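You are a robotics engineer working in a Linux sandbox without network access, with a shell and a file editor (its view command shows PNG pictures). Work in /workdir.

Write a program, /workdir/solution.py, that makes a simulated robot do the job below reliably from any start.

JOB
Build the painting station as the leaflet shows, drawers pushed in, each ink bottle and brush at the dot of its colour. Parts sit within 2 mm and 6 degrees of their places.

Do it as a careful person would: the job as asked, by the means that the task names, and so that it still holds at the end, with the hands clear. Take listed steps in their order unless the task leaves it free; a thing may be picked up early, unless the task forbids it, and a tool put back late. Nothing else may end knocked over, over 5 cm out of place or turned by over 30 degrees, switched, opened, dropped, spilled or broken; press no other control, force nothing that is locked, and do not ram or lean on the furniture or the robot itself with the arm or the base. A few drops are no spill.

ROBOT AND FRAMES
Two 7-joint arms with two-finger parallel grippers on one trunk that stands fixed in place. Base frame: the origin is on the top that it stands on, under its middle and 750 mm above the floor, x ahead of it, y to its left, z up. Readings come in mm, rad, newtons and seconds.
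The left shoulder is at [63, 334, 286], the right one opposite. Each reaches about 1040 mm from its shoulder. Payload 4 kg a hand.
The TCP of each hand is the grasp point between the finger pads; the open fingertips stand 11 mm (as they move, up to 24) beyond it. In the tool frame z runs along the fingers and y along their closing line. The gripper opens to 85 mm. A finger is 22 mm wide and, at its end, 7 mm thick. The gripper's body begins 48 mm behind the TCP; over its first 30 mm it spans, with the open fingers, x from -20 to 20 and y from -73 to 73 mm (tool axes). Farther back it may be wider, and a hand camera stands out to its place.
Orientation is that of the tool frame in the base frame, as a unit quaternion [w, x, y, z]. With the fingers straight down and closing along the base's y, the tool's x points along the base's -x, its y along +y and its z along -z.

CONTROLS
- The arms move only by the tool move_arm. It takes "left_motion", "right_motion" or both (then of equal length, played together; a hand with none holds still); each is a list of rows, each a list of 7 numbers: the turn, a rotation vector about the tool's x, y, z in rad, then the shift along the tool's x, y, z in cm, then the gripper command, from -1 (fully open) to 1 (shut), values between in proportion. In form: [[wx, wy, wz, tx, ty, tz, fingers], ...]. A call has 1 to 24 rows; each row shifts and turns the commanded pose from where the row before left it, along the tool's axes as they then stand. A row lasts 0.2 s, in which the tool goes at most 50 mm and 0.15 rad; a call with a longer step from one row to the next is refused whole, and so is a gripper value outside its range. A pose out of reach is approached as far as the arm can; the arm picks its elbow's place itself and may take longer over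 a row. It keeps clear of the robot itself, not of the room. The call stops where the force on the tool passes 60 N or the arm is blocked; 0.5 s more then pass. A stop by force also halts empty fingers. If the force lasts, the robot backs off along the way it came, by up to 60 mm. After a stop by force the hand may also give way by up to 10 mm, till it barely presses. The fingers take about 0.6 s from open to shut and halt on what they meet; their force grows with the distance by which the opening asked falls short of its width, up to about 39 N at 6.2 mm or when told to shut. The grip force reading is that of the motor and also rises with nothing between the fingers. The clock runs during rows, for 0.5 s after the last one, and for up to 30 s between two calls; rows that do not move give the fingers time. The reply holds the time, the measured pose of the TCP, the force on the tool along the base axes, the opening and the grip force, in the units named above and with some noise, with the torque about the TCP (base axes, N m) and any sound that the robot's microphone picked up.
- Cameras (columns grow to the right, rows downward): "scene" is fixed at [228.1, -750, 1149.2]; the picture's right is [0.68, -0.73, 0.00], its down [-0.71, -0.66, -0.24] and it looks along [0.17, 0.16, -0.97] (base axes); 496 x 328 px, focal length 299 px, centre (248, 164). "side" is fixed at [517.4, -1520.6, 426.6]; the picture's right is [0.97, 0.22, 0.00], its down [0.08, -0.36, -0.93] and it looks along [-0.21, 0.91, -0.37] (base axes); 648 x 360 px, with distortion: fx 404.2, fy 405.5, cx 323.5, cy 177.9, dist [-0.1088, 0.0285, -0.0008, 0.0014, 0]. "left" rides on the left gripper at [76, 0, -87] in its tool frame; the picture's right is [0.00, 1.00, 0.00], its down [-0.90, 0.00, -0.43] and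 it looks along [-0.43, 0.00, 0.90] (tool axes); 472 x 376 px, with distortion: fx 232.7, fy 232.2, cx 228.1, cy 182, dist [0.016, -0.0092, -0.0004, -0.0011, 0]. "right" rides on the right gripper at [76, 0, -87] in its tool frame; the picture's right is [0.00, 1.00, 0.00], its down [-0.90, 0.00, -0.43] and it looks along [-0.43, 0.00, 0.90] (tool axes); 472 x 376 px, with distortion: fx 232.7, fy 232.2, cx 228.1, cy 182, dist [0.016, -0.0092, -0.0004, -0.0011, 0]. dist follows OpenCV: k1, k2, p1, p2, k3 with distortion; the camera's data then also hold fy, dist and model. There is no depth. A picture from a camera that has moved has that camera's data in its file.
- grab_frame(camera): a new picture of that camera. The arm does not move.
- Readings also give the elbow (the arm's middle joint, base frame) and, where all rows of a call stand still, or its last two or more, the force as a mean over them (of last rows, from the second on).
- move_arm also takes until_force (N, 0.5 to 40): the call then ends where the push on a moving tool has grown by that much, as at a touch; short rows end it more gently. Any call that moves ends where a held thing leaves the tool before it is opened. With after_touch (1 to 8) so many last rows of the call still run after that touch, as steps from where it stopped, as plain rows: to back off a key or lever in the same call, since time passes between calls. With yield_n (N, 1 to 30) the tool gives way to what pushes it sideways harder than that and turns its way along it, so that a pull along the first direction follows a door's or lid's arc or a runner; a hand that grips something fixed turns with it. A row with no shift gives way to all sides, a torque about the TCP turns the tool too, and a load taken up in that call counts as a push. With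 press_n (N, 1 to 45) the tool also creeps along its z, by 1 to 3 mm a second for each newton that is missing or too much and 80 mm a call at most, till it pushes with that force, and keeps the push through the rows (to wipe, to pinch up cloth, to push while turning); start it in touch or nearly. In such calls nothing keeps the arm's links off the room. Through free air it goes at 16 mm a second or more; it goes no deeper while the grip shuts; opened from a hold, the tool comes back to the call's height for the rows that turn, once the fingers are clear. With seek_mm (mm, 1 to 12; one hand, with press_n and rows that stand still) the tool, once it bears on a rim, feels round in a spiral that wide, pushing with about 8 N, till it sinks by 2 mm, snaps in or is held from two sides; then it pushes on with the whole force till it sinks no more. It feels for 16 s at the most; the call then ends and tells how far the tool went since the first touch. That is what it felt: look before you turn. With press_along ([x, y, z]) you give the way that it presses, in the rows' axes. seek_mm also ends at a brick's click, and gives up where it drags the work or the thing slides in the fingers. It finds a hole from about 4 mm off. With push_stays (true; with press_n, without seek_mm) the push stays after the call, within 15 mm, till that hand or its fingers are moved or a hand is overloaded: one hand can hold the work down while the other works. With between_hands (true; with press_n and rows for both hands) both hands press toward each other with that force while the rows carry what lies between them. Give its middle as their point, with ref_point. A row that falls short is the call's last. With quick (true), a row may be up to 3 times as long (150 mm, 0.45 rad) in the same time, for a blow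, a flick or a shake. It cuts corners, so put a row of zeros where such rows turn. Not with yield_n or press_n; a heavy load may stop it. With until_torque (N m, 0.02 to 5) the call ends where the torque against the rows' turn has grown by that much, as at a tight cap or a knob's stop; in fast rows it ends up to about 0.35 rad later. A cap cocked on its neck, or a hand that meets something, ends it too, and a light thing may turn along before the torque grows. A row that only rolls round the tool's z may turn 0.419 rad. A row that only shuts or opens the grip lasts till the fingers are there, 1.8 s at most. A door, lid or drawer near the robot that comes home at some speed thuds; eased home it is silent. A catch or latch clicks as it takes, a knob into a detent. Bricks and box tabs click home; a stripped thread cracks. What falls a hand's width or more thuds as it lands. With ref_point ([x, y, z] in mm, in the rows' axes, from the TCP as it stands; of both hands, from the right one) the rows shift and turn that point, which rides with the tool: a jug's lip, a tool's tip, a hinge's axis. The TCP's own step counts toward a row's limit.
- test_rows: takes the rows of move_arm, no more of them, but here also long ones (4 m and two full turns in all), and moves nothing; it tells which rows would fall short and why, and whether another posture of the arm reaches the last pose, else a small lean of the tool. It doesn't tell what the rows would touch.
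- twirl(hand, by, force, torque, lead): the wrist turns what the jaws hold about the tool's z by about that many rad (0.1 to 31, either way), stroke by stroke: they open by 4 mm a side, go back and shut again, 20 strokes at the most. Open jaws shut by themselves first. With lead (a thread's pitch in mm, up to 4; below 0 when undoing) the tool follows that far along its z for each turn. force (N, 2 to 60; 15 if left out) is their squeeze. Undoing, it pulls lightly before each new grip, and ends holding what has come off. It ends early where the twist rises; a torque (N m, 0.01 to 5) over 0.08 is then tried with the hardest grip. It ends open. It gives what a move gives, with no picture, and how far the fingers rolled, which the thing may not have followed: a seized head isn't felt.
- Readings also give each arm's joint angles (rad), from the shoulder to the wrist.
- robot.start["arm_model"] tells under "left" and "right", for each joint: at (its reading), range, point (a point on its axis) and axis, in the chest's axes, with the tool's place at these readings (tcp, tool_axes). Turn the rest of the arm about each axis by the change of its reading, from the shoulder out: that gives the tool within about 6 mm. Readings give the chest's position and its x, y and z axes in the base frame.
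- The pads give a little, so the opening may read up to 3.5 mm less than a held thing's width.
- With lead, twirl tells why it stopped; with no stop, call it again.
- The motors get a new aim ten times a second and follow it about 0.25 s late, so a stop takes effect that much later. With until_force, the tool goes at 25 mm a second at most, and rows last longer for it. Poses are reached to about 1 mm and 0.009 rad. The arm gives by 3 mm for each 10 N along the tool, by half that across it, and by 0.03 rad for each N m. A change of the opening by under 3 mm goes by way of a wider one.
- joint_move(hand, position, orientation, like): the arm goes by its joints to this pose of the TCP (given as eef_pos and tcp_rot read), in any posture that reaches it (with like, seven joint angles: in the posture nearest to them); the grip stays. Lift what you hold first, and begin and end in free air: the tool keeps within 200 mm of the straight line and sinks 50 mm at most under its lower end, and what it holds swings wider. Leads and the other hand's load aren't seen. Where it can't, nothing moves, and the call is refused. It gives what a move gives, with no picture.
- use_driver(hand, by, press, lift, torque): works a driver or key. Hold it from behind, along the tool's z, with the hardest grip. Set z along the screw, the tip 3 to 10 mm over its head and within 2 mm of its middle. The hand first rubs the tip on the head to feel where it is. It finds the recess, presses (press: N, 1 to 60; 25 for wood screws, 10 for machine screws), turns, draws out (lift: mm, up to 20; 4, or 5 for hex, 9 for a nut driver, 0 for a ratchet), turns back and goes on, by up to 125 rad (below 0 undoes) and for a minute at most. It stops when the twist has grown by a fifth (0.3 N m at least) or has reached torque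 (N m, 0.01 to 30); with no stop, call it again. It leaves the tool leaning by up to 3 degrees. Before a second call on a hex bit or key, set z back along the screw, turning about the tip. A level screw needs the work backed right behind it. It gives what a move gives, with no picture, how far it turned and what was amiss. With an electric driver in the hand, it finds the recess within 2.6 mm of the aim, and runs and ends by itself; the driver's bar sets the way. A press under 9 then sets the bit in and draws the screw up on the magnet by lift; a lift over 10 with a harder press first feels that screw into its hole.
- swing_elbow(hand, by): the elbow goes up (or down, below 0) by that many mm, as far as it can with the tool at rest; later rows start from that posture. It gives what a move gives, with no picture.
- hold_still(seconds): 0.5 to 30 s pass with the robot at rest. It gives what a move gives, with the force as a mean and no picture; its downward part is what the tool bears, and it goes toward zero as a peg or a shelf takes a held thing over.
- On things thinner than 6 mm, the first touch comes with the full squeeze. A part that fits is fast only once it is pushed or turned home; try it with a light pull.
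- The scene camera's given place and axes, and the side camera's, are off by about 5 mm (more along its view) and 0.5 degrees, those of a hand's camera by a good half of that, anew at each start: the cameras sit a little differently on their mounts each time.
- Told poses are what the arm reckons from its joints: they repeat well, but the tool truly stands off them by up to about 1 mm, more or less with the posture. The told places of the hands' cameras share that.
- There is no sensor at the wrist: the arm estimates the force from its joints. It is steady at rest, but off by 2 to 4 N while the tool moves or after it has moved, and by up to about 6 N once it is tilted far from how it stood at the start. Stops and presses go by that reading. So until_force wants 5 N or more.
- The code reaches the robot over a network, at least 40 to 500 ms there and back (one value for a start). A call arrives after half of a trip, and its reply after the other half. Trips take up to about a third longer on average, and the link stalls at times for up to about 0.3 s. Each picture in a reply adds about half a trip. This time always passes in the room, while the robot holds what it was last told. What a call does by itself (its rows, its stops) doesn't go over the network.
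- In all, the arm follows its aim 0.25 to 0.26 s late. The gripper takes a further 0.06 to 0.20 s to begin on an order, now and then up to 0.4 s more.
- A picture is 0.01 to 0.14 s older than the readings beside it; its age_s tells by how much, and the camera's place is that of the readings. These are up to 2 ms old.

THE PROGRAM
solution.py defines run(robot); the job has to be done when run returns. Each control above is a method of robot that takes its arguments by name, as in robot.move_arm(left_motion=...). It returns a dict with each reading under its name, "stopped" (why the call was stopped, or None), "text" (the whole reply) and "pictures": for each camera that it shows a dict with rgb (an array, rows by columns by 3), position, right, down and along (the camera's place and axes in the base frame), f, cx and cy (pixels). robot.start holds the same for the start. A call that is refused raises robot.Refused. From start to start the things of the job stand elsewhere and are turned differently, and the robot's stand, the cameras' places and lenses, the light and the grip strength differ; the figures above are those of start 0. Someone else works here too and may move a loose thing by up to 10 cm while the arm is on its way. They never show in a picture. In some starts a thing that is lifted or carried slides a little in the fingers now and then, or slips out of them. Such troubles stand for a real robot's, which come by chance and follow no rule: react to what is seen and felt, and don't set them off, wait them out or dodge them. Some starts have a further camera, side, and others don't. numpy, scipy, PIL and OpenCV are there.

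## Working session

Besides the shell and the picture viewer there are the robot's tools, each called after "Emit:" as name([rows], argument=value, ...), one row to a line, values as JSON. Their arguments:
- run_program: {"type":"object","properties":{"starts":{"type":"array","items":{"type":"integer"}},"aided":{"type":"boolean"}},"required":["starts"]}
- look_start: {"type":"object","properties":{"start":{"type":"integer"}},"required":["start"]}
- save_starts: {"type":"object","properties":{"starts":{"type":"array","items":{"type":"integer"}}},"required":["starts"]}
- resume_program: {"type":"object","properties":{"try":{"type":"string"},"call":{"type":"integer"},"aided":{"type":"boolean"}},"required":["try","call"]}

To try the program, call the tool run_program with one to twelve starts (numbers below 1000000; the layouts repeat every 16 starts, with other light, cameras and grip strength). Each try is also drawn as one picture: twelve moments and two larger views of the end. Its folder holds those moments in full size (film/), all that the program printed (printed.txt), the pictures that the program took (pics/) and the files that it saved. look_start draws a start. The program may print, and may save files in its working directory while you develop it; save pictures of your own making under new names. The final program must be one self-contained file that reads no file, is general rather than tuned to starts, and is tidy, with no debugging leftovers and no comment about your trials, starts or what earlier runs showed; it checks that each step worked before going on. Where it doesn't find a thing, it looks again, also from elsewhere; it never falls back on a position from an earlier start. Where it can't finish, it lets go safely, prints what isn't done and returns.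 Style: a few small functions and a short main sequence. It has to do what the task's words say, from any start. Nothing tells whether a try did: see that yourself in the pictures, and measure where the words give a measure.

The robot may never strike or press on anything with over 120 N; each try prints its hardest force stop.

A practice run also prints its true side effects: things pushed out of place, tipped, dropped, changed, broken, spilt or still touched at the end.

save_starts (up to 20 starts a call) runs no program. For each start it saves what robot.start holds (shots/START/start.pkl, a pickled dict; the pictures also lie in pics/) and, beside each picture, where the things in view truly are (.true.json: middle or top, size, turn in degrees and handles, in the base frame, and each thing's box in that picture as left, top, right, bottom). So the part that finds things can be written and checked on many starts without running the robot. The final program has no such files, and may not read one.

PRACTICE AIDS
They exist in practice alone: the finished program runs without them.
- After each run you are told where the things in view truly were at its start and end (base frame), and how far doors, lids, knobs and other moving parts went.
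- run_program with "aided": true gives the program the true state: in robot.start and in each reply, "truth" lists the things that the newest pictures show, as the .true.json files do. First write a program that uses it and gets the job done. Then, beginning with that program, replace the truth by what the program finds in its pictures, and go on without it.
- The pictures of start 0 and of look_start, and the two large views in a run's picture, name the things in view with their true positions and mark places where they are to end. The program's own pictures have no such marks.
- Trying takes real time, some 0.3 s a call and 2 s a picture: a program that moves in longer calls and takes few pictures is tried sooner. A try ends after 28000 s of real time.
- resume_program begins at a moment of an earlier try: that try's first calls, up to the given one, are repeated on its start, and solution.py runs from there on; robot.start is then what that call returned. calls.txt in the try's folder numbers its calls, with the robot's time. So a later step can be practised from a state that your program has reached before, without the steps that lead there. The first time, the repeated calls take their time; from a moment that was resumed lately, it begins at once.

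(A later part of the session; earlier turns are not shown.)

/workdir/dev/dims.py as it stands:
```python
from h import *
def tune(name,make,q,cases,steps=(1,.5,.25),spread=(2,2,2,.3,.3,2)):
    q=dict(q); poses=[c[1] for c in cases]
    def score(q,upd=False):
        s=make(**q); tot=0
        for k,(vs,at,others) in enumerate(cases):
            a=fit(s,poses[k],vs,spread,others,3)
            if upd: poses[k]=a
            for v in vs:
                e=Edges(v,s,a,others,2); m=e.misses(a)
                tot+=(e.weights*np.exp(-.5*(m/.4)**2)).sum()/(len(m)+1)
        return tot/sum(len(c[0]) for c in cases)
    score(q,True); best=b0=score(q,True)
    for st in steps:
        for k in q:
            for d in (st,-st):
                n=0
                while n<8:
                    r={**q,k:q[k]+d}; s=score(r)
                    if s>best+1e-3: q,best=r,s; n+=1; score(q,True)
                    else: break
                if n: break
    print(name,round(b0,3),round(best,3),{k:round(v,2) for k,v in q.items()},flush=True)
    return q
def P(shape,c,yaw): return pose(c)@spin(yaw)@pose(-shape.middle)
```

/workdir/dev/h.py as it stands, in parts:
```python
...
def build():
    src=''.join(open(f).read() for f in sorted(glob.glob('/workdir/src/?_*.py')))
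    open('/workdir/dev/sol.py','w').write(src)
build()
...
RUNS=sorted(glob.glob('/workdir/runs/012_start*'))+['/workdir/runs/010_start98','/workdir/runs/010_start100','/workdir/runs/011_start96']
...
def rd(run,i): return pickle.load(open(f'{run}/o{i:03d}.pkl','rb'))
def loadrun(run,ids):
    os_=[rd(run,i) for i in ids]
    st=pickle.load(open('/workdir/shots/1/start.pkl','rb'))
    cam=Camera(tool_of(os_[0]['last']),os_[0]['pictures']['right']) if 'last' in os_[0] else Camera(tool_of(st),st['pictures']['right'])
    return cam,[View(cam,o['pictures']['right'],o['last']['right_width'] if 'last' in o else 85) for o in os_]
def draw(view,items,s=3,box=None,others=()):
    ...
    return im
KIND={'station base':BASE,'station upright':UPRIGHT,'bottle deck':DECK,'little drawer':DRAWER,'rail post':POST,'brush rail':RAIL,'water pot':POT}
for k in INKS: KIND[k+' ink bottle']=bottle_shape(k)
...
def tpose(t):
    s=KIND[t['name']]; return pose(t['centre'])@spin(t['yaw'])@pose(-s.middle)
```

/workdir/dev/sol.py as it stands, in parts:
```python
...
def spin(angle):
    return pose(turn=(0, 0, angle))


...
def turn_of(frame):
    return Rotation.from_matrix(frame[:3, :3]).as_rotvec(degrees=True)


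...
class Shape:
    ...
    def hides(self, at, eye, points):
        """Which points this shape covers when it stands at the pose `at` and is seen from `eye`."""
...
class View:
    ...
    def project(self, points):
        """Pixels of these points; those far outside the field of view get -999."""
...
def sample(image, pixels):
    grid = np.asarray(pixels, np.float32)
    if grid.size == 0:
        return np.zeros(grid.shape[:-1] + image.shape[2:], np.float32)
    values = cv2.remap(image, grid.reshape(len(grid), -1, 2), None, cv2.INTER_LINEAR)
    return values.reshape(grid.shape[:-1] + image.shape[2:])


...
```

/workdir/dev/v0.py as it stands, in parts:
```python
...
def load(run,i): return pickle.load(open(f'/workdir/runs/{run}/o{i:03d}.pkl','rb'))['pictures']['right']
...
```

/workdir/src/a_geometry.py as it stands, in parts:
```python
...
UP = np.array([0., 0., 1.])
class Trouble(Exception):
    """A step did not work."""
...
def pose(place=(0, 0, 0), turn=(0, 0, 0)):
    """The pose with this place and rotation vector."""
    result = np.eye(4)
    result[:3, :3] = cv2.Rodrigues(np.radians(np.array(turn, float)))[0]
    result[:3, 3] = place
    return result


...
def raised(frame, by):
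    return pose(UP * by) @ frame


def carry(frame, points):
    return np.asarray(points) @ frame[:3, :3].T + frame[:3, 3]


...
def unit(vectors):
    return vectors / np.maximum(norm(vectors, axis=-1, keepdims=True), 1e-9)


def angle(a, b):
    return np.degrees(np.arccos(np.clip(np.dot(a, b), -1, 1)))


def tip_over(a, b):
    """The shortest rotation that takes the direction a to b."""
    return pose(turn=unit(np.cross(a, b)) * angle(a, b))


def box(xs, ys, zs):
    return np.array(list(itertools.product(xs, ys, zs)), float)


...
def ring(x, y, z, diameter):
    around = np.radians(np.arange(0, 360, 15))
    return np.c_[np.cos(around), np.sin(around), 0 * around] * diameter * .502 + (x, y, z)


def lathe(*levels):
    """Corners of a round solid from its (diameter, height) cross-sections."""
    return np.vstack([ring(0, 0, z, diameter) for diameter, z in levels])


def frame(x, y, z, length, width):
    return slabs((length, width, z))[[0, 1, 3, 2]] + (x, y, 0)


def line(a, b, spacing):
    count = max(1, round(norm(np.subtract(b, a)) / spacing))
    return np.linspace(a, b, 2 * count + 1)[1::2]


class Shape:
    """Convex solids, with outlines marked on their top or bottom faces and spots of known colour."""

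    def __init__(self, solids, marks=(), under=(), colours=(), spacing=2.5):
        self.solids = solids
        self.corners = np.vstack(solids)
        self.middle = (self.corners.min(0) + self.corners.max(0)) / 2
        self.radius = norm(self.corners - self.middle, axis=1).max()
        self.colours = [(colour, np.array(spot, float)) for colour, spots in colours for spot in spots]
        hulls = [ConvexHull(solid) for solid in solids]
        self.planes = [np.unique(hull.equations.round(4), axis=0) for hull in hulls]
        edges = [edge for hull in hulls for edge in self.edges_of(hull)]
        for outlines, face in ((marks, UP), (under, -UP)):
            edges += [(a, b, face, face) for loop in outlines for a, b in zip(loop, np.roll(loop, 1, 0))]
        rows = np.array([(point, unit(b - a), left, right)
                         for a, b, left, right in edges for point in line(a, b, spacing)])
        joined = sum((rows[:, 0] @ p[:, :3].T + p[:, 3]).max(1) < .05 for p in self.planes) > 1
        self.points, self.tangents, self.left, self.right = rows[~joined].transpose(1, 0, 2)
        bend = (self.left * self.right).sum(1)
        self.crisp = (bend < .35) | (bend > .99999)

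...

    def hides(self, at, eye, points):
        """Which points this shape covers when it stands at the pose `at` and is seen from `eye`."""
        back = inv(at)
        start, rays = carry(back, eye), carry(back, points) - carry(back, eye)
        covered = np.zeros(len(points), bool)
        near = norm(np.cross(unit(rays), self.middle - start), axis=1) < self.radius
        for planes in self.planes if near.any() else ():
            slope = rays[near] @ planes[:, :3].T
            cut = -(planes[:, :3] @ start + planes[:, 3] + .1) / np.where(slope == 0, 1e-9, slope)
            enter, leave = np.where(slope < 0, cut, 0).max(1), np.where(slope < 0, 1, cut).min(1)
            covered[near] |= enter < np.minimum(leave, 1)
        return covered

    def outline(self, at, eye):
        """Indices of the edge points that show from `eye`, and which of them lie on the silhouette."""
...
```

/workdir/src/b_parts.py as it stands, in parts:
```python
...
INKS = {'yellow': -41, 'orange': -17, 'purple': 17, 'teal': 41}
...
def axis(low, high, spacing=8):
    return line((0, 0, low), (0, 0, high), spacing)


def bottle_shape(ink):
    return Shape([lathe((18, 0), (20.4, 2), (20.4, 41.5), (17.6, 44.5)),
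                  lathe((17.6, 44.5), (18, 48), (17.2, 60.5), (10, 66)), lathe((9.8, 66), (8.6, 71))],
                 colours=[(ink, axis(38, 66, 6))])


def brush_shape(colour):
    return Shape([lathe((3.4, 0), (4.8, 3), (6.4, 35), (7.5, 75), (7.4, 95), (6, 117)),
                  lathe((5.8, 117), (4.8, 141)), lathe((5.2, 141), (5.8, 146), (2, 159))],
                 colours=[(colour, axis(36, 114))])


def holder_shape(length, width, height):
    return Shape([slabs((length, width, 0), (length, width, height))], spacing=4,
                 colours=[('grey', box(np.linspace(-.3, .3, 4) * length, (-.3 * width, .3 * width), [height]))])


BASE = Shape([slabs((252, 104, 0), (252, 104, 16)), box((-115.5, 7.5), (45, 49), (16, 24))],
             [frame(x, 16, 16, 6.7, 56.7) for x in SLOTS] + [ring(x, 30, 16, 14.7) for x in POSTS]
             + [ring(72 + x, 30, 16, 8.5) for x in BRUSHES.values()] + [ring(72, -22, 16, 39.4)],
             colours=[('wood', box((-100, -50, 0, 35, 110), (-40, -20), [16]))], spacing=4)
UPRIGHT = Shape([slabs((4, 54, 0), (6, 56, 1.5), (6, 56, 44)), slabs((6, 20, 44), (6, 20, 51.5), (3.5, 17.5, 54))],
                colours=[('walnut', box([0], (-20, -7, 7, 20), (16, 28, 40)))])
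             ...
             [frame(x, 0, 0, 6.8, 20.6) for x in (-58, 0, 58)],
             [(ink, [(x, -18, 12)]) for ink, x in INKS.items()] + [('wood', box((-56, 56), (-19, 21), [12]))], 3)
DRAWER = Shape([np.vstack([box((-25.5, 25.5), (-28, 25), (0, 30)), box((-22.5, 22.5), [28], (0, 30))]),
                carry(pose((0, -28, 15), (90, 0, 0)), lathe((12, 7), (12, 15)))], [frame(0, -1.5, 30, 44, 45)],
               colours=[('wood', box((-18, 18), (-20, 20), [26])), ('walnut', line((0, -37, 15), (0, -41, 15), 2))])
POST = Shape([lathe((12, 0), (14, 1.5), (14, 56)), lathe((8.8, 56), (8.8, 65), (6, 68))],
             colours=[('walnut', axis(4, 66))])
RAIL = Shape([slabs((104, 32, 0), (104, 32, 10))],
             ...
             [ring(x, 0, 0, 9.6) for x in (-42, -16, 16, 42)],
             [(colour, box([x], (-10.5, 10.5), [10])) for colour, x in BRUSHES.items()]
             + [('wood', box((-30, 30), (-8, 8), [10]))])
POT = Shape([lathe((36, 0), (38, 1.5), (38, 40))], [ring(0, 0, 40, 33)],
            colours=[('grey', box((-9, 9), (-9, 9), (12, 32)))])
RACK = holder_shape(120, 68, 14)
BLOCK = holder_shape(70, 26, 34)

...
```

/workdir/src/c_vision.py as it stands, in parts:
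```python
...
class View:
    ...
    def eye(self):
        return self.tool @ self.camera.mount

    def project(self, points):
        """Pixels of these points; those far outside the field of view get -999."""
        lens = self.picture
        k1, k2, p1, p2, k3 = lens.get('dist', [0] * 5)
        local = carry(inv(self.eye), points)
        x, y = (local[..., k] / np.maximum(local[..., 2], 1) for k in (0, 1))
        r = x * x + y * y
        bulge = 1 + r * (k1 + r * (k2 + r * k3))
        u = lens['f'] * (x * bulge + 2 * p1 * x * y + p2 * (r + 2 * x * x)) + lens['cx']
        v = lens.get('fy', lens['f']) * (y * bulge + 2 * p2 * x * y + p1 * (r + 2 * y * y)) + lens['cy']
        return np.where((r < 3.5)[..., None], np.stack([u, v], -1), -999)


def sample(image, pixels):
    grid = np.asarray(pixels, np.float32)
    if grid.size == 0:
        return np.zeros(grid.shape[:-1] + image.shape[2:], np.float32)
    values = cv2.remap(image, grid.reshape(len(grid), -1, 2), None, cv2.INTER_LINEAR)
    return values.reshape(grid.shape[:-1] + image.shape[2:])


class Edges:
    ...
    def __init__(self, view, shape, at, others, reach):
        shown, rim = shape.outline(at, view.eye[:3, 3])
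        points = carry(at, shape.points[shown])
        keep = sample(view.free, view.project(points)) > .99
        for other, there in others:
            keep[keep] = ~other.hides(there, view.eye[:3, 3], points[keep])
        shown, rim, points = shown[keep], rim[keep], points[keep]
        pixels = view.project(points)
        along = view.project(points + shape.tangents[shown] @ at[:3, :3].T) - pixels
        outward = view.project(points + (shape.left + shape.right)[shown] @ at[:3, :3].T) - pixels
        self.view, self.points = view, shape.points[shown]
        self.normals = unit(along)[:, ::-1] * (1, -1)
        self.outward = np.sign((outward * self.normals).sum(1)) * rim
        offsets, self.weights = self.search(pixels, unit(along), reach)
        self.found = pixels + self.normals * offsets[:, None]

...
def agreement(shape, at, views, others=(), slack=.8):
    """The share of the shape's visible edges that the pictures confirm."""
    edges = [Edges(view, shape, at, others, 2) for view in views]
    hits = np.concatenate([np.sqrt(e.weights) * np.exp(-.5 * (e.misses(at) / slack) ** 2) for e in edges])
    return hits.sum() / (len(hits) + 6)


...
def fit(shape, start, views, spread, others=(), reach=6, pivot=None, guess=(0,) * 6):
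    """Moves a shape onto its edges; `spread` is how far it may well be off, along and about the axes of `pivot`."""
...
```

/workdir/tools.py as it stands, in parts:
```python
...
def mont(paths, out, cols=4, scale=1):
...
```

View /workdir/v/a.png

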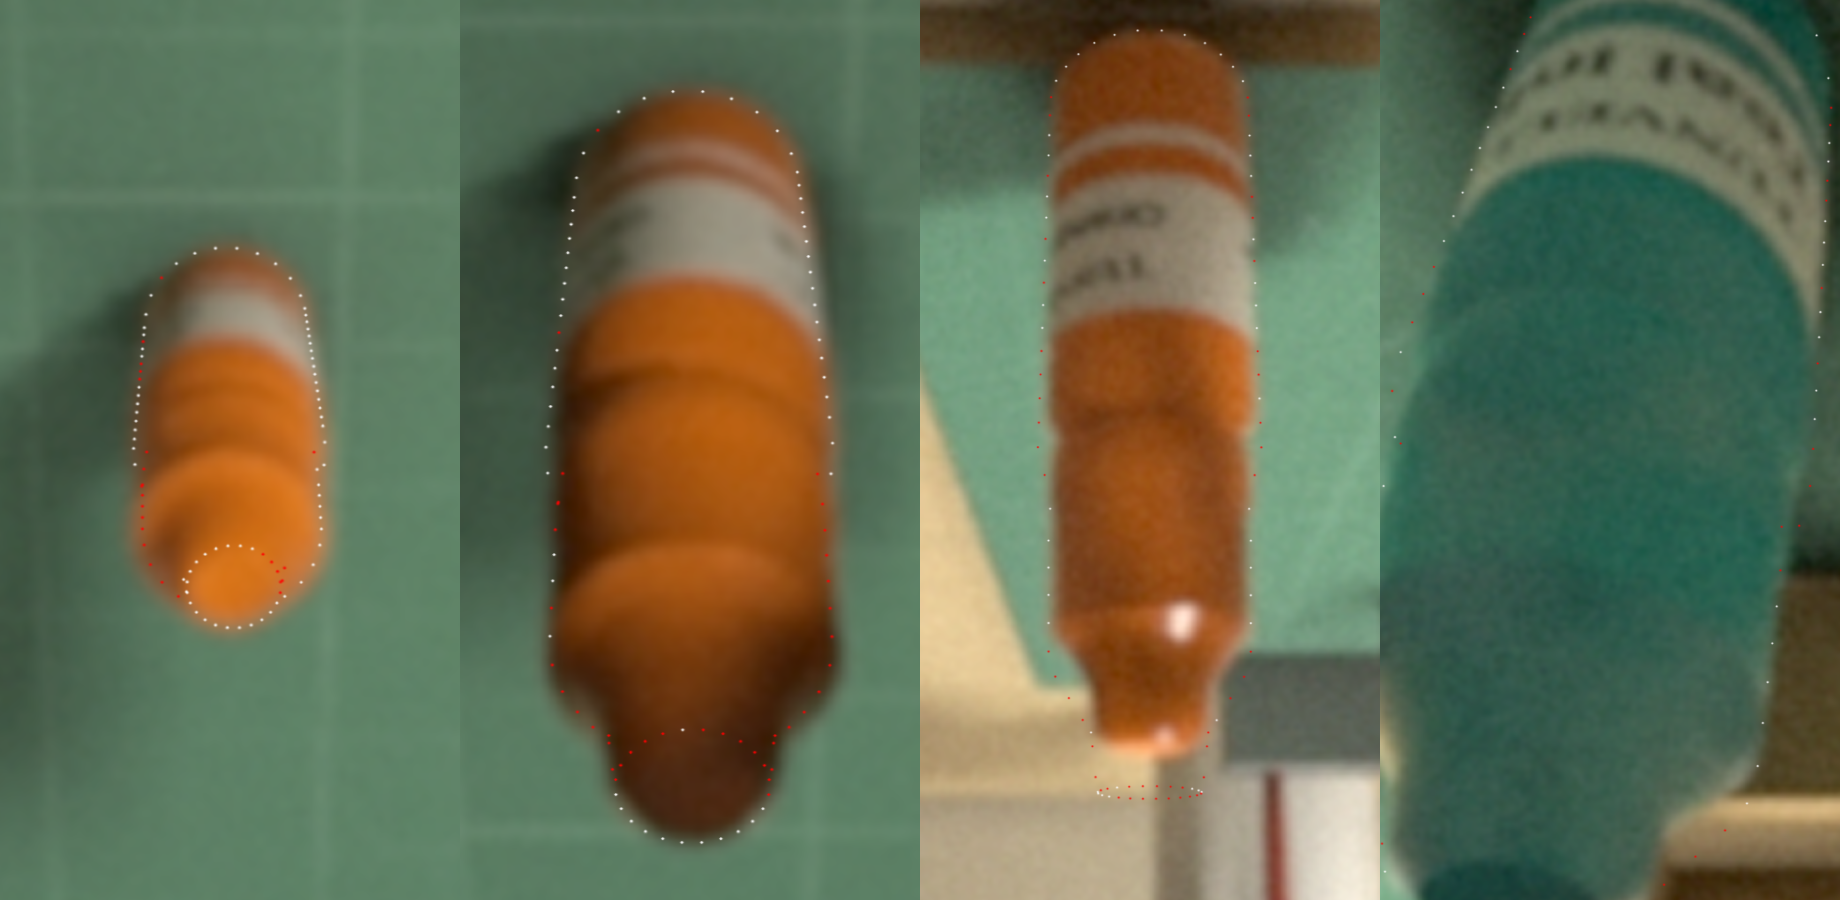

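```bash
cd /workdir/src && python - <<'E'
s=open('a_geometry.py').read()
s=s.replace('''"""Convex solids, with outlines marked on their top or bottom faces and spots of known colour."""

    def __init__(self, solids, marks=(), under=(), colours=(), spacing=2.5):''','''"""Convex solids with loops marked on top, underneath or round them, and spots of known colour."""

    def __init__(self, solids, top=(), under=(), bands=(), colours=(), spacing=2.5):''')
s=s.replace('''        for outlines, face in ((marks, UP), (under, -UP)):
            edges += [(a, b, face, face) for loop in outlines for a, b in zip(loop, np.roll(loop, 1, 0))]
''','''        for loops, face in ((top, UP), (under, -UP), (bands, None)):
            for a, b in (pair for loop in loops for pair in zip(loop, np.roll(loop, 1, 0))):
                normal = unit((a + b) * (1, 1, 0)) if face is None else face
                edges.append((a, b, normal, normal))
''')
open('a_geometry.py','w').write(s)
s=open('b_parts.py').read()
s=s.replace("""             [(ink, [(x, -18, 12)]) for ink, x in INKS.items()] + [('wood', box((-56, 56), (-19, 21), [12]))], 3)""","""             colours=[(ink, [(x, -18, 12)]) for ink, x in INKS.items()] + [('wood', box((-56, 56), (-19, 21), [12]))])""")
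s=s.replace("""             [(colour, box([x], (-10.5, 10.5), [10])) for""","""             colours=[(colour, box([x], (-10.5, 10.5), [10])) for""")
s=s.replace("holder_shape(70, 26, 34)","holder_shape(78, 30, 34)")
s=s.replace("box((-25.5, 25.5), (-28, 25), (0, 30)), box((-22.5, 22.5), [28], (0, 30))","box((-25.5, 25.5), (-28, 24.5), (0, 30)), box((-23.5, 23.5), [28.4], (0, 30))").replace("lathe((12, 7), (12, 15)))], [frame(0, -1.5, 30, 44, 45)]","lathe((13, 7), (13, 15)))], [frame(0, -1.2, 30, 45.2, 45.6)]")
open('b_parts.py','w').write(s)
E
cd ../dev && cat > t3.py <<'E'
from dims import *
cam,V=loadrun('/workdir/runs/005_start1',range(22)); c=np.load('c005.npy'); cam.mount=cam.told@pose(c[:3],np.degrees(c[3:6]))
cam9,W=loadrun('/workdir/runs/009_start1',[8,9,13,14,18,19,20,27,28,29]); cam9.mount=cam.mount
cam7,X=loadrun('/workdir/runs/013_start7',[1,3,5,6,7,8,10,12,13,16,17])
def bottle(f,fh,hb,dn,hn,dc,dc2,hc,dz,hz,dt,l0,l1,d):
    return Shape([lathe((f,0),(d,fh),(d,hb),(dn,hn)),lathe((dn,hn),(dc,hn+3),(dc2,hc),(dz,hz)),lathe((dz-.2,hz),(dt,71))],bands=[ring(0,0,l0,d),ring(0,0,l1,d)])
q=dict(f=18,fh=2,hb=41.5,dn=17.5,hn=44.5,dc=18,dc2=18,hc=60.5,dz=10,hz=66,dt=8.6,l0=17,l1=33.5,d=20.2)
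a=fit(bottle(**q),pose((476,-277,7)),[X[0]],(8,8,8,.3,.3,.1),reach=8); print(a[:3,3])
if sys.argv[1]=='a':
  q=tune('bottle',bottle,q,[([X[0]],a,())],spread=(3,3,3,.3,.3,.1))
else:
  q=tune('bottle',bottle,q,[([V[13]],pose((379,-912,9)),()),([V[13]],pose((451,-875,9)),()),([V[12]],pose((423,-808,9)),()),([W[4]],pose((399,-305,9)),()),([W[5]],pose((399,-305,9)),()),([X[0]],a,()),([X[0]],a,())],steps=(.6,.3),spread=(3,3,3,.3,.3,.1))
s=bottle(**q); a=fit(s,a,[X[0]],(8,8,8,.3,.3,.1),reach=3); b=fit(s,pose((399,-305,9)),[W[5]],(3,3,3,.3,.3,.1))
mont([draw(X[0],[(s,a)],5,(carry(a,s.middle),80))[:,200:600],draw(W[5],[(s,b)],6,(carry(b,s.middle),66))[:,200:600]],'/workdir/v/%s.png'%sys.argv[1])
E
python t3.py a & python t3.py b; wait; cd ..; python -c "
from tools import mont
mont(['v/a.png','v/b.png'],'v/c.png',2)"
```

```text
[ 480.01 -277.01    5.29]
bottle 0.441 0.608 {'f': 16, 'fh': 2.5, 'hb': 39.5, 'dn': 18.0, 'hn': 45.5, 'dc': 18, 'dc2': 17.5, 'hc': 60.5, 'dz': 11, 'hz': 65.5, 'dt': 8.6, 'l0': 17, 'l1': 33.5, 'd': 20.2}
[ 480.01 -277.01    5.29]
bottle 0.494 0.7 {'f': 15.3, 'fh': 2.6, 'hb': 41.5, 'dn': 19.0, 'hn': 46.0, 'dc': 18, 'dc2': 18, 'hc': 61.1, 'dz': 13.0, 'hz': 65.7, 'dt': 8.6, 'l0': 15.5, 'l1': 33.5, 'd': 20.5}
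```

View /workdir/v/c.png

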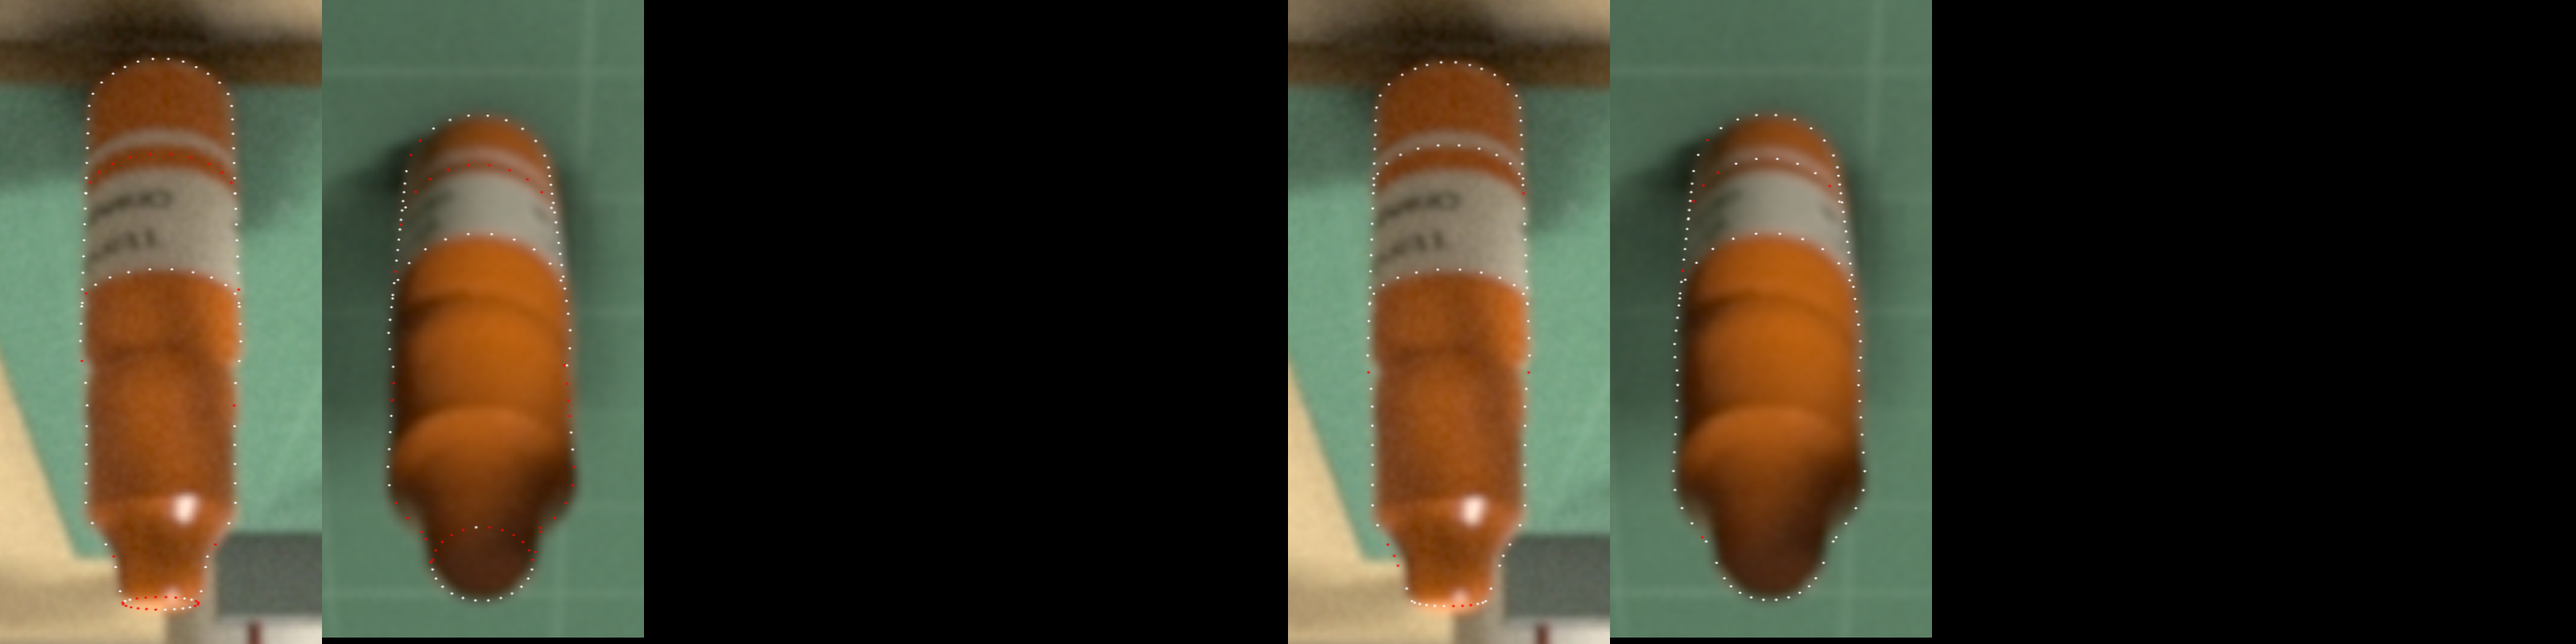

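```bash
cd /workdir/src && python - <<'E'
s=open('b_parts.py').read()
i=s.index("    return Shape([lathe((18, 0), (20.4, 2)"); j=s.index("def brush_shape")
s=s[:i]+"""    return Shape([lathe((17, 0), (20.4, 2.3), (20.4, 41.5), (18, 45)), lathe((18, 45), (18, 60.8), (10.6, 65.7)),
                  lathe((10.6, 65.7), (9.2, 69.7), (7, 71))], bands=[ring(0, 0, 33.5, 20.4)],
                 colours=[(ink, axis(38, 66, 6))])


"""+s[j:]
s=s.replace("lathe((12, 0), (14, 1.5), (14, 56)), lathe((8.8, 56), (8.8, 65), (6, 68))","lathe((12, 0), (14, 1.5), (14, 56.5)), lathe((9, 56.5), (9, 65.5), (6.5, 68))")
open('b_parts.py','w').write(s)
E
cd ../dev && cat > t5.py <<'E'
from dims import *
M=pickle.load(open('mounts.pkl','rb')); S={}; FIT={}
for run in RUNS:
    cam,V=loadrun(run,range(8)); cam.mount=M[run]; T=rd(run,8)['truth']
    px=np.concatenate([v.image[v.free>0] for v in V]); g=px[(px[:,1]>1.8*px[:,0])&(px[:,1]>1.2*px[:,2])&(px[:,1]>.03)]
    mat=np.median(g,0); print(run[-3:],mat*100,mat/mat[1],len(g)/len(px))
    S.setdefault('mat',[]).append(np.log(g[::500]/mat))
    items=[]
    for t in T:
        s=KIND[t['name']]
        if t['tilt']>5: continue
        items.append((t['name'],s,fit(s,tpose(t),V,(2,2,.5,.3,.3,2),reach=3)))
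    red=[i for i in items if 'brush' in i[0] and 'red' in i[0]][0]
    b=brush_shape('blue'); yaw=[t for t in T if 'mop' in t['name']][0]['yaw']
    items.append(('blue',b,fit(b,red[2]@pose((0,0,0))+0 if 0 else pose(-45*spin(yaw)[:3,0])@red[2],V,(3,3,.5,.3,.3,2),reach=4)))
    items.append(('block',BLOCK,pose((*((red[2][:2,3]+items[-1][2][:2,3])/2),9))@spin(yaw)))
    FIT[run]=[(n,a) for n,s,a in items]
    for n,s,at in items:
        for col,spot in s.colours:
            X=carry(at,[spot])
            for v in V:
                p=v.project(X)
                if sample(v.free,p)[0]<1 or any(o.hides(a,v.eye[:3,3],X)[0] for _,o,a in items if a is not at): continue
                S.setdefault(col+' '+n.split()[-1],[]).append(np.log((sample(v.image,p)+1e-3)/mat))
pickle.dump(FIT,open('fits.pkl','wb'))
for k,v in sorted(S.items()):
    v=np.concatenate(v); f=np.c_[v[:,0]-v[:,1],v[:,2]-v[:,1],v[:,1]]; q=np.percentile(f,[10,50,90],axis=0)
    print('%-16s %4d  R-G %s  B-G %s  G %s'%(k,len(v),q[:,0],q[:,1],q[:,2]))
E
python t5.py
```

```text
101 [ 7.18 19.4  12.47] [0.37 1.   0.64] 0.3315016120178443
102 [ 9.63 25.9  16.36] [0.37 1.   0.63] 0.3442236238354937
103 [ 7.38 19.05 12.2 ] [0.39 1.   0.64] 0.3491606256417383
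104 [ 6.38 18.01 11.93] [0.35 1.   0.66] 0.34150461025849693
105 [ 7.59 19.4  11.39] [0.39 1.   0.59] 0.34193661151246796
106 [ 8.24 19.75 11.93] [0.42 1.   0.6 ] 0.33673716592962893
107 [ 8.24 21.95 11.93] [0.38 1.   0.54] 0.3545254401253004
108 [ 8.24 20.47 11.13] [0.4  1.   0.54] 0.3335671667103498
109 [ 7.38 17.34  9.87] [0.43 1.   0.57] 0.31789737413043645
110 [11.39 25.49 14.2 ] [0.45 1.   0.56] 0.31528642876867846
t97 [ 8.69 17.68  8.46] [0.49 1.   0.48] 0.2956993497828753
t99 [ 6.77 15.11  8.02] [0.45 1.   0.53] 0.3122830698033166
t98 [3.16 8.02 4.3 ] [0.39 1.   0.54] 0.31925869975307886
100 [ 9.87 24.68 14.5 ] [0.4  1.   0.59] 0.3363084935342672
t96 [ 6.38 17.68 11.13] [0.36 1.   0.63] 0.34791440953412783
blue blue         560  R-G [-0.37  0.09  0.57]  B-G [1.13 1.38 1.56]  G [-2.93 -2.41 -1.83]
blue rail          90  R-G [0.35 0.68 0.89]  B-G [1.05 1.3  1.56]  G [-1.12 -0.62 -0.06]
grey block        414  R-G [0.88 0.93 0.97]  B-G [0.47 0.52 0.57]  G [-0.81 -0.34  0.37]
grey pot          415  R-G [0.93 1.01 1.06]  B-G [0.18 0.3  0.4 ]  G [-1.35 -0.08  0.91]
mat              10345  R-G [-0.07 -0.01  0.1 ]  B-G [-0.04 -0.    0.04]  G [-0.47  0.    0.28]
orange bottle     187  R-G [2.32 2.7  2.83]  B-G [-2.91 -2.44 -0.99]  G [-1.55 -0.64 -0.01]
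orange deck        47  R-G [1.74 2.13 2.43]  B-G [-1.22 -0.79 -0.47]  G [0.12 0.41 0.66]
purple bottle     137  R-G [1.64 1.88 1.99]  B-G [1.72 2.12 2.28]  G [-2.28 -1.6  -0.39]
purple deck        51  R-G [1.56 1.69 1.83]  B-G [1.6  1.82 2.03]  G [-0.79 -0.37 -0.06]
red brush         472  R-G [3.11 3.47 3.8 ]  B-G [-0.43 -0.21  0.14]  G [-3.6  -3.13 -2.77]
red rail           87  R-G [2.47 2.83 3.33]  B-G [-0.28  0.13  0.34]  G [-1.69 -1.16 -0.47]
teal bottle       182  R-G [-2.01 -1.66 -0.68]  B-G [0.39 0.5  0.54]  G [-1.05  0.02  0.69]
teal deck          49  R-G [-1.12 -0.63 -0.32]  B-G [0.52 0.54 0.57]  G [0.63 0.81 1.02]
walnut drawer     220  R-G [1.47 1.59 1.71]  B-G [-0.56 -0.17 -0.04]  G [-1.64 -0.48  0.04]
walnut post      1051  R-G [1.33 1.66 1.81]  B-G [-0.7  -0.53 -0.23]  G [-3.33 -2.12 -1.1 ]
walnut upright   2296  R-G [1.54 1.7  1.84]  B-G [-0.62 -0.36 -0.05]  G [-3.5  -2.5  -0.46]
wood base         878  R-G [0.96 1.22 1.36]  B-G [-0.34 -0.22 -0.09]  G [0.98 1.29 1.5 ]
wood deck         207  R-G [0.98 1.22 1.36]  B-G [-0.34 -0.23 -0.1 ]  G [1.08 1.27 1.48]
wood drawer       438  R-G [1.25 1.51 1.81]  B-G [-1.11 -0.56 -0.21]  G [-2.12 -0.86  1.05]
wood rail         183  R-G [1.16 1.31 1.38]  B-G [-0.37 -0.28 -0.2 ]  G [0.78 1.15 1.32]
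yellow bottle     209  R-G [1.2  1.41 1.49]  B-G [-5.04 -3.95 -1.82]  G [-0.25  0.75  1.29]
yellow deck        52  R-G [0.9  1.12 1.29]  B-G [-2.28 -1.55 -1.06]  G [1.23 1.37 1.57]
```

```bash
cd /workdir/src && python - <<'E'
s=open('b_parts.py').read()
s=s.replace("colours=[('wood', box((-18, 18), (-20, 20), [26])), ('walnut'","colours=[('wood', box((-12, 12), [25], [30])), ('walnut'")
open('b_parts.py','w').write(s)
E
cat > d_find.py <<'E'
# ---------------------------------------------------------------- finding things

# Middle and width of each colour in log(R/G), log(B/G) and log G, taken relative to the green mat.
COLOURS = {'mat': ((0, 0, 0), (.3, .22, 3)), 'grey': ((.97, .4, 0), (.17, .22, 2)),
           'wood': ((1.25, -.25, 1.1), (.22, .22, 1)), 'walnut': ((1.65, -.4, -2), (.22, .38, 1.1)),
           'yellow': ((1.25, -1.5, 1), (.3, .45, 1.5)), 'orange': ((2.4, -1.3, 0), (.42, .6, 1.6)),
           'purple': ((1.8, 1.9, -1), (.35, .45, 3)), 'teal': ((-.8, .5, 0), (.42, .22, 3)),
           'red': ((3.1, 0, -2), (.5, .45, 3)), 'blue': ((.3, 1.35, -1.5), (.55, .35, 3))}
CHANNEL = {name: k for k, name in enumerate(COLOURS)}
TABLE, MAT, HOLDER, ON_BASE = 0, 9, 13, 25


def mat_colour(views):
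    pixels = np.concatenate([view.image[view.free > 0] for view in views])
    red, green, blue = pixels.T
    on_mat = (green > 1.5 * red) & (green > 1.2 * blue) & (green > .02)
    if on_mat.mean() < .02:
        raise Trouble('the mat is not in view')
    return np.median(pixels[on_mat], 0)


def likeness(view, pixels):
    """How like each of the colours these pixel values are."""
    red, green, blue = np.moveaxis(np.log((pixels + 1e-3) / view.camera.mat), -1, 0)
    tint = np.stack([np.clip(red - green, -1, 3.3), np.clip(blue - green, -1.6, 2), green], -1)
    middles, widths = np.array(list(COLOURS.values()), np.float32).transpose(1, 0, 2)
    return np.exp(-.5 * (((tint[..., None, :] - middles) / widths) ** 2).sum(-1))


def colour_match(shape, at, views, others=()):
    """How well the shape's coloured spots show in the views."""
    channels = np.array([CHANNEL[colour] for colour, _ in shape.colours])
    spots, values = carry(at, [spot for _, spot in shape.colours]), []
    for view in views:
        keep = view.shows(spots, others)
        alike = likeness(view, sample(view.image, view.project(spots[keep])))
        values += list(alike[np.arange(len(alike)), channels[keep]])
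    return sum(values) / (len(values) + .5)


def rest_on(shape, turned, height):
    """The pose in which a shape, so turned and with its middle over the origin, rests at this height."""
    return pose((*-carry(turned, shape.middle)[:2], height - carry(turned, shape.corners)[:, 2].min())) @ turned


def levelled(shape, at):
    """The pose set flat on the surface that the thing lies on, or None if it leans."""
    up = at[:3, np.abs(at[2, :3]).argmax()]
    up = up * np.sign(up[2])
    if shape.round and abs(at[2, 2]) < .7:
        up = unit(UP - at[:3, 2] * at[2, 2])
    middle = pose(carry(at, shape.middle))
    flat = middle @ tip_over(up, UP) @ inv(middle) @ at
    foot = carry(flat, shape.corners)[:, 2].min()
    height = min((TABLE, MAT, HOLDER, ON_BASE), key=lambda z: abs(z - foot))
    return raised(flat, height - foot) if angle(up, UP) < 3 and abs(height - foot) < 2 else None


class Chart:
    """What several views show of a stretch of the table, mapped onto level planes."""
    CELL = 3

    def __init__(self, views, xs, ys):
        self.views = views
        self.grid = np.stack(np.meshgrid(np.arange(*xs, self.CELL), np.arange(*ys, self.CELL), [0.], indexing='ij'), -1)[:, :, 0]
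        self.tints = [likeness(view, cv2.GaussianBlur(view.image, (0, 0), .6)).astype(np.float32) for view in views]
        self.colours, self.edges, self.votes = map(functools.cache, (self.colours, self.edges, self.votes))

    def merged(self, height, maps):
        seen = [sample(view.free, view.project(self.grid + UP * height))[..., None] for view in self.views]
        total = sum(weight * values for weight, values in zip(seen, maps)) / (sum(seen) + .3)
        return np.ascontiguousarray(np.moveaxis(total, -1, 0))

    def colours(self, height):
        return self.merged(height, (sample(tint, view.project(self.grid + UP * height))
                                    for view, tint in zip(self.views, self.tints)))

    def edges(self, height):
        """Edge strength times the cosine and sine of twice the edge's direction."""
        fine, maps = cv2.resize(self.grid, None, fx=2, fy=2) + UP * height, []
        for view in self.views:
            flat = np.log(sample(view.image, view.project(fine)) + .012)
            dx, dy = (cv2.Sobel(flat, -1, *order, scale=.25) for order in ((0, 1), (1, 0)))
            field = np.stack([(dy * dy - dx * dx).sum(2), -2 * (dx * dy).sum(2)], -1)
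            field /= (dx * dx + dy * dy).sum(2, keepdims=True) + .06
            maps.append(cv2.resize(cv2.GaussianBlur(field, (0, 0), .8), None, fx=.5, fy=.5, interpolation=cv2.INTER_AREA))
        return self.merged(height, maps)

    def add(self, total, values, point, weight):
        """Adds to each cell the value that lies at the offset `point` from it."""
        (i, j), (rows, columns) = np.round(point[:2] / self.CELL).astype(int), total.shape
        total[max(0, -i):rows - max(0, i), max(0, -j):columns - max(0, j)] += \
            np.float32(weight) * values[max(0, i):rows - max(0, -i), max(0, j):columns - max(0, -j)]

    def votes(self, shape, rest, height):
        """The poses in which the shape, resting so, best explains the edges and colours, best first."""
        at = rest_on(shape, shape.rests[rest], height)
        shown = shape.outline(at, UP * 900)[0]
        shown = shown[np.abs(shape.tangents[shown] @ at[2, :3]) < .2]
        shown = shown[np.linspace(0, len(shown) - 1, min(len(shown), 48)).astype(int)]
        spread = norm(carry(at, shape.corners)[:, :2], axis=1).max()
        share = min(.6, spread / 50)
        yaws = np.linspace(0, 360, 1 if shape.round and rest == 0 else int(spread * 1.3), endpoint=False)
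        totals = np.zeros((len(yaws), *self.grid.shape[:2]), np.float32)
        for yaw, total in zip(yaws, totals):
            turned = spin(yaw) @ at
            for point, (x, y, _) in zip(carry(turned, shape.points[shown]), shape.tangents[shown] @ turned[:3, :3].T):
                for values, weight in zip(self.edges(3 * round(point[2] / 3)), (x * x - y * y, 2 * x * y)):
                    self.add(total, values, point, weight * share / len(shown))
            for colour, spot in shape.colours:
                point = carry(turned, spot)
                self.add(total, self.colours(3 * round(point[2] / 3))[CHANNEL[colour]], point,
                         (1 - share) / len(shape.colours))
        best = totals.max(0)
        peaks = sorted(zip(*np.nonzero(best == cv2.dilate(best, np.ones((7, 7))))), key=lambda cell: -best[cell])
        return [(best[cell], pose(self.grid[cell]) @ spin(yaws[totals[:, cell[0], cell[1]].argmax()]) @ at)
                for cell in peaks[:30]]

    def find(self, shape, others, heights=(TABLE, MAT + 2)):
        """The pose of a thing of this shape that is none of the others, or None."""
        best, found = .4, None
        for rest in range(len(shape.rests)):
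            guesses = sorted((vote for z in heights for vote in self.votes(shape, rest, z)), key=lambda vote: -vote[0])
            for guess in [at for _, at in guesses if not clashes(shape, at, others)][:8]:
                at = fit(shape, guess, self.views, (4, 4, 4, 8, 8, 8), others, 5)
                score = agreement(shape, at, self.views, others, 1) * min(1, .3 + 1.4 * colour_match(shape, at, self.views, others))
                self.log.append((round(score, 2), rest, carry(at, shape.middle).round()))
                if score > best and not clashes(shape, at, others):
                    best, found = score, at
            if best > .6:
                break
        return found


def clashes(shape, at, others):
    """Whether the core of a shape at this pose would lie inside one of the others."""
    core = carry(at, shape.middle + .5 * (shape.points[::4] - shape.middle))
    return any(other.holds(carry(inv(there), core), 2).mean() > .3 for other, there in others)


E
python - <<'E'
s=open('a_geometry.py').read()
s=s.replace("colours=(), spacing=2.5):\n        self.solids = solids","colours=(), spacing=2.5, round=False):\n        self.solids, self.round = solids, round\n        self.rests = [np.eye(4), pose(turn=(0, 90, 0))]")
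s=s.replace('''    def hides(self''','''    def holds(self, points, margin):
        return np.any([(points @ p[:, :3].T + p[:, 3]).max(1) < margin for p in self.planes], 0)

    def hides(self''')
s=s.replace("joined = sum((rows","joined = sum((rows")
s=s.replace("count = max(1, round(norm","count = max(1, round(norm")
open('a_geometry.py','w').write(s)
s=open('b_parts.py').read()
for a in ("colours=[(ink, axis(38, 66, 6))]","colours=[(colour, axis(36, 114))]","colours=[('walnut', axis(4, 66))]","(12, 32)))]"): s=s.replace(a,a+", round=True")
open('b_parts.py','w').write(s)
s=open('c_vision.py').read()
s=s.replace('''        keep = sample(view.free, view.project(points)) > .99
        for other, there in others:
            keep[keep] = ~other.hides(there, view.eye[:3, 3], points[keep])
''','''        keep = view.shows(points, others)
''')
s=s.replace('''        return np.where((r < 3.5)[..., None], np.stack([u, v], -1), -999)
''','''        return np.where((r < 3.5)[..., None], np.stack([u, v], -1), -999)

    def shows(self, points, others):
        """Which points lie in the picture, covered neither by the fingers nor by one of the others."""
        shown = sample(self.free, self.project(points)) > .99
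        for other, there in others:
            if shown.any():
                shown[shown] = ~other.hides(there, self.eye[:3, 3], points[shown])
        return shown
''')
open('c_vision.py','w').write(s)
E
cd ../dev && cat > t6.py <<'E'
from dims import *
M=pickle.load(open('mounts.pkl','rb'))
B=brush_shape('blue')
ORDER=[('station base',BASE),('rack',RACK),('block',BLOCK)]+[('station upright',UPRIGHT)]*3+[(k,v) for k,v in KIND.items() if 'bottle' in k or 'pot' in k or 'brush' in k]+[('blue',B)]+[('little drawer',DRAWER)]*2+[('rail post',POST)]*2
for run in RUNS[int(sys.argv[1])::int(sys.argv[2])]:
    t0=time.time()
    cam,V=loadrun(run,range(8)); cam.mount=M[run]; T=rd(run,8)['truth']; cam.mat=mat_colour(V)
    ch=Chart(V,(100,620),(-1170,-130)); others=[]; out=[]
    for n,s in ORDER:
        ch.log=[]; at=ch.find(s,others); L=sorted(ch.log,key=lambda l:-l[0])
        if at is None: out.append(f'\n  MISS {n} {L[:2]}\n'); continue
        c=carry(at,s.middle); others.append((s,at)); tt=[t for t in T if t['name']==n]
        wrong=max([l[0] for l in L if all(norm(l[2]-t['centre'])>12 for t in tt) and norm(l[2]-c)>12]+[0])
        e=min([norm(c-t['centre']) for t in tt]) if tt else 0
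        out.append(f"{n.split()[0 if 'ink' in n else -1][:3]} {L[0][0]*100:.0f}/{wrong*100:.0f}"+(f' ERR{e:.1f}' if e>2.2 else '')+('' if levelled(s,at) is not None else ' lean'))
    print(run[-3:],round(time.time()-t0),', '.join(out),flush=True)
E
export OMP_NUM_THREADS=1 OPENBLAS_NUM_THREADS=1; timeout 500 python t6.py 6 20
```

```text
107 25 bas 94/55, rac 87/68, blo 84/56, upr 87/62, upr 87/62, upr 79/62, dec 92/34, rai 89/50, pot 88/42, yel 89/26, ora 91/19, pur 90/57, tea 86/17, bru 88/75, blu 92/82, dra 88/58 lean, dra 87/58, pos 93/35, pos 92/35
```

```bash
cd /workdir/dev && export OMP_NUM_THREADS=1 OPENBLAS_NUM_THREADS=1; (python t6.py 0 2 > o0.txt 2>&1 & python t6.py 1 2 > o1.txt 2>&1; wait); cat o0.txt o1.txt
```

```text
101 25 bas 91/52, rac 82/64, blo 82/36, upr 72/51, upr 51/50 ERR614.8 lean, upr 49/40 ERR373.6 lean, dec 91/40, rai 91/50, pot 89/29, yel 85/21, ora 86/17, pur 85/25, tea 84/24, bru 88/69, blu 89/78, dra 86/55 lean, dra 84/55, pos 91/54, pos 91/54
103 26 bas 81/47, rac 79/70, blo 82/40, upr 80/59, upr 76/59, upr 59/57 ERR630.3 lean, dec 77/25, rai 83/51, pot 76/39, yel 75/26, ora 80/26, pur 86/65, tea 82/19, bru 87/74, blu 90/32 lean, dra 80/25 ERR3.2, dra 73/33, pos 88/43, pos 87/51
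105 24 bas 90/46, rac 83/62, blo 84/38, upr 82/56, upr 81/56, upr 68/56, dec 84/33, rai 91/43, pot 82/49 lean, yel 88/22, ora 86/18, pur 85/33, tea 80/22, bru 83/73, blu 88/76, dra 85/62, dra 80/31 lean, pos 91/40, pos 90/40
107 28 bas 94/55, rac 87/68, blo 84/56, upr 87/62, upr 87/62, upr 79/62, dec 92/34, rai 89/50, pot 88/42, yel 89/26, ora 91/19, pur 90/57, tea 86/17, bru 88/75, blu 92/82, dra 88/58 lean, dra 87/58, pos 93/35, pos 92/35
109 26 bas 94/54, rac 71/66, blo 84/45, upr 90/29, upr 79/29, upr 74/29, dec 94/32, rai 94/36, pot 94/47, yel 89/36, ora 87/34 ERR12.6, pur 88/33, tea 87/26, bru 88/71, blu 89/74, dra 88/68, dra 81/68, pos 94/58, pos 90/58
t97 23 bas 83/52, rac 82/67, blo 83/60, upr 82/54, upr 71/54, upr 62/54, dec 82/36, rai 85/56, pot 90/44, yel 68/27 ERR5.8 lean, ora 83/21, pur 84/22, tea 81/17, bru 87/75, blu 91/82, dra 82/51 ERR2.3 lean, dra 69/34, pos 89/54, pos 86/54
t98 26 bas 92/47, rac 79/56, blo 83/34, upr 65/61 ERR384.2 lean, upr 60/60 ERR709.1 lean, upr 60/60, dec 97/41, rai 91/31 lean, pot 89/41, yel 87/47, ora 72/41, pur 88/18, tea 84/21, bru 88/69, blu 88/73, dra 86/22, dra 75/27, pos 87/48, pos 85/48
t96 29 bas 95/57, rac 86/68, blo 86/47, upr 90/59, upr 82/59, upr 75/59, dec 93/47, rai 94/64, pot 95/37, yel 89/60, ora 84/26, pur 62/47 ERR22.1 lean, tea 88/23, bru 90/74, blu 92/83 lean, dra 92/62, dra 88/62, pos 95/42, pos 94/42
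Traceback (most recent call last):
  File "/workdir/dev/t6.py", line 1, in <module>
    from dims import *
  File "/workdir/dev/dims.py", line 1, in <module>
    from h import *
  File "/workdir/dev/h.py", line 32, in <module>
    KIND={'station base':BASE,'station upright':UPRIGHT,'bottle deck':DECK,'little drawer':DRAWER,'rail post':POST,'brush rail':RAIL,'water pot':POT}
                         ^^^^
NameError: name 'BASE' is not defined
```

```bash
cd /workdir/dev && sed -i "s|open('/workdir/dev/sol.py','w').write(src)|t='/workdir/dev/sol%d.tmp'%os.getpid(); open(t,'w').write(src); os.replace(t,'/workdir/dev/sol.py')|" h.py && cat > t7.py <<'E'
from dims import *
M=pickle.load(open('mounts.pkl','rb')); ims=[]
for key,name in (('101','station upright'),('t98','station upright'),('t96','purple ink bottle'),('109','orange ink bottle'),('t97','yellow ink bottle')):
    run=[r for r in RUNS if r.endswith(key)][0]
    cam,V=loadrun(run,range(8)); cam.mount=M[run]; T=rd(run,8)['truth']; cam.mat=mat_colour(V)
    tt=[t for t in T if t['name']==name]; c=np.array(tt[len(tt)//2]['centre']); s=KIND[name]; print(key,[(t['centre'],t['yaw']) for t in tt])
    ch=Chart(V,(c[0]-120,c[0]+120),(c[1]-150,c[1]+150))
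    for rest in (0,1) if key=='t96' else (0,):
      for z in (0,11):
        print(' ',z,[(round(float(v),2),*[int(x) for x in carry(at,s.middle)],int(turn_of(at)[2])) for v,at in ch.votes(s,rest,z)[:5]])
    vs=[v for v in V if v.shows(c[None],())[0]]
    for v in vs[:4]: ims.append(draw(v,[(s,tpose(t)) for t in tt if t['tilt']<5],3,(c,60)))
    ims+=[ims[-1]*0]*(4-len(vs[:4]))
mont(ims,'/workdir/v/a.png',4)
E
python t7.py
```

```text
101 [([202.0, -870.0, 40.0], 90.0), ([202.0, -825.0, 40.0], 90.0), ([202.0, -780.0, 40.0], 90.0)]
  0 [(0.35, 277, -768, 27, 0), (0.34, 199, -825, 27, 89), (0.33, 199, -783, 27, 89), (0.31, 196, -870, 27, 89), (0.26, 298, -735, 27, 89)]
  11 [(0.48, 202, -780, 38, 89), (0.45, 202, -825, 38, 89), (0.39, 202, -870, 38, 89), (0.28, 280, -771, 38, 0), (0.19, 289, -699, 38, 89)]
t98 [([245.0, -880.0, 40.0], 90.0), ([245.0, -835.0, 40.0], 90.0), ([245.0, -790.0, 40.0], 90.0)]
  0 [(0.29, 242, -796, 27, 89), (0.28, 242, -880, 27, 89), (0.26, 242, -835, 27, 89), (0.21, 314, -712, 27, -90), (0.17, 356, -823, 27, -169)]
  11 [(0.42, 245, -790, 38, 89), (0.36, 245, -835, 38, 89), (0.36, 245, -880, 38, 89), (0.17, 209, -826, 38, 180), (0.16, 140, -712, 38, 160)]
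t96 [([465.0, -998.0, 10.0], 175.0)]
  0 [(0.59, 471, -995, 35, 0), (0.56, 477, -956, 35, 0), (0.27, 480, -935, 35, 0), (0.03, 549, -863, 35, 0), (0.03, 501, -857, 35, 0)]
  11 [(0.6, 477, -953, 46, 0), (0.58, 474, -992, 46, 0), (0.25, 477, -920, 46, 0), (0.03, 549, -863, 46, 0), (0.03, 504, -875, 46, 0)]
  0 [(0.55, 465, -998, 10, -70), (0.37, 471, -956, 10, -76), (0.36, 462, -1034, 10, 70), (0.36, 447, -971, 10, -6), (0.23, 501, -926, 10, -65)]
  11 [(0.53, 468, -992, 21, -76), (0.37, 474, -950, 21, -76), (0.36, 465, -1028, 21, 70), (0.34, 450, -962, 21, -6), (0.25, 501, -917, 21, -65)]
109 [([543.0, -235.0, 36.0], 36.0)]
  0 [(0.53, 543, -232, 35, 0), (0.13, 543, -274, 35, 0), (0.04, 459, -361, 35, 0), (0.04, 480, -343, 35, 0), (0.04, 564, -94, 35, 0)]
  11 [(0.52, 543, -232, 46, 0), (0.16, 543, -271, 46, 0), (0.05, 480, -346, 46, 0), (0.04, 462, -355, 46, 0), (0.04, 543, -310, 46, 0)]
t97 [([423.0, -808.0, 45.0], 175.0)]
  0 [(0.55, 417, -814, 35, 0), (0.07, 450, -877, 35, 0), (0.06, 381, -910, 35, 0), (0.05, 306, -940, 35, 0), (0.04, 432, -769, 35, 0)]
  11 [(0.55, 426, -802, 46, 0), (0.08, 453, -874, 46, 0), (0.07, 381, -910, 46, 0), (0.05, 318, -958, 46, 0), (0.05, 504, -712, 46, 0)]
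```

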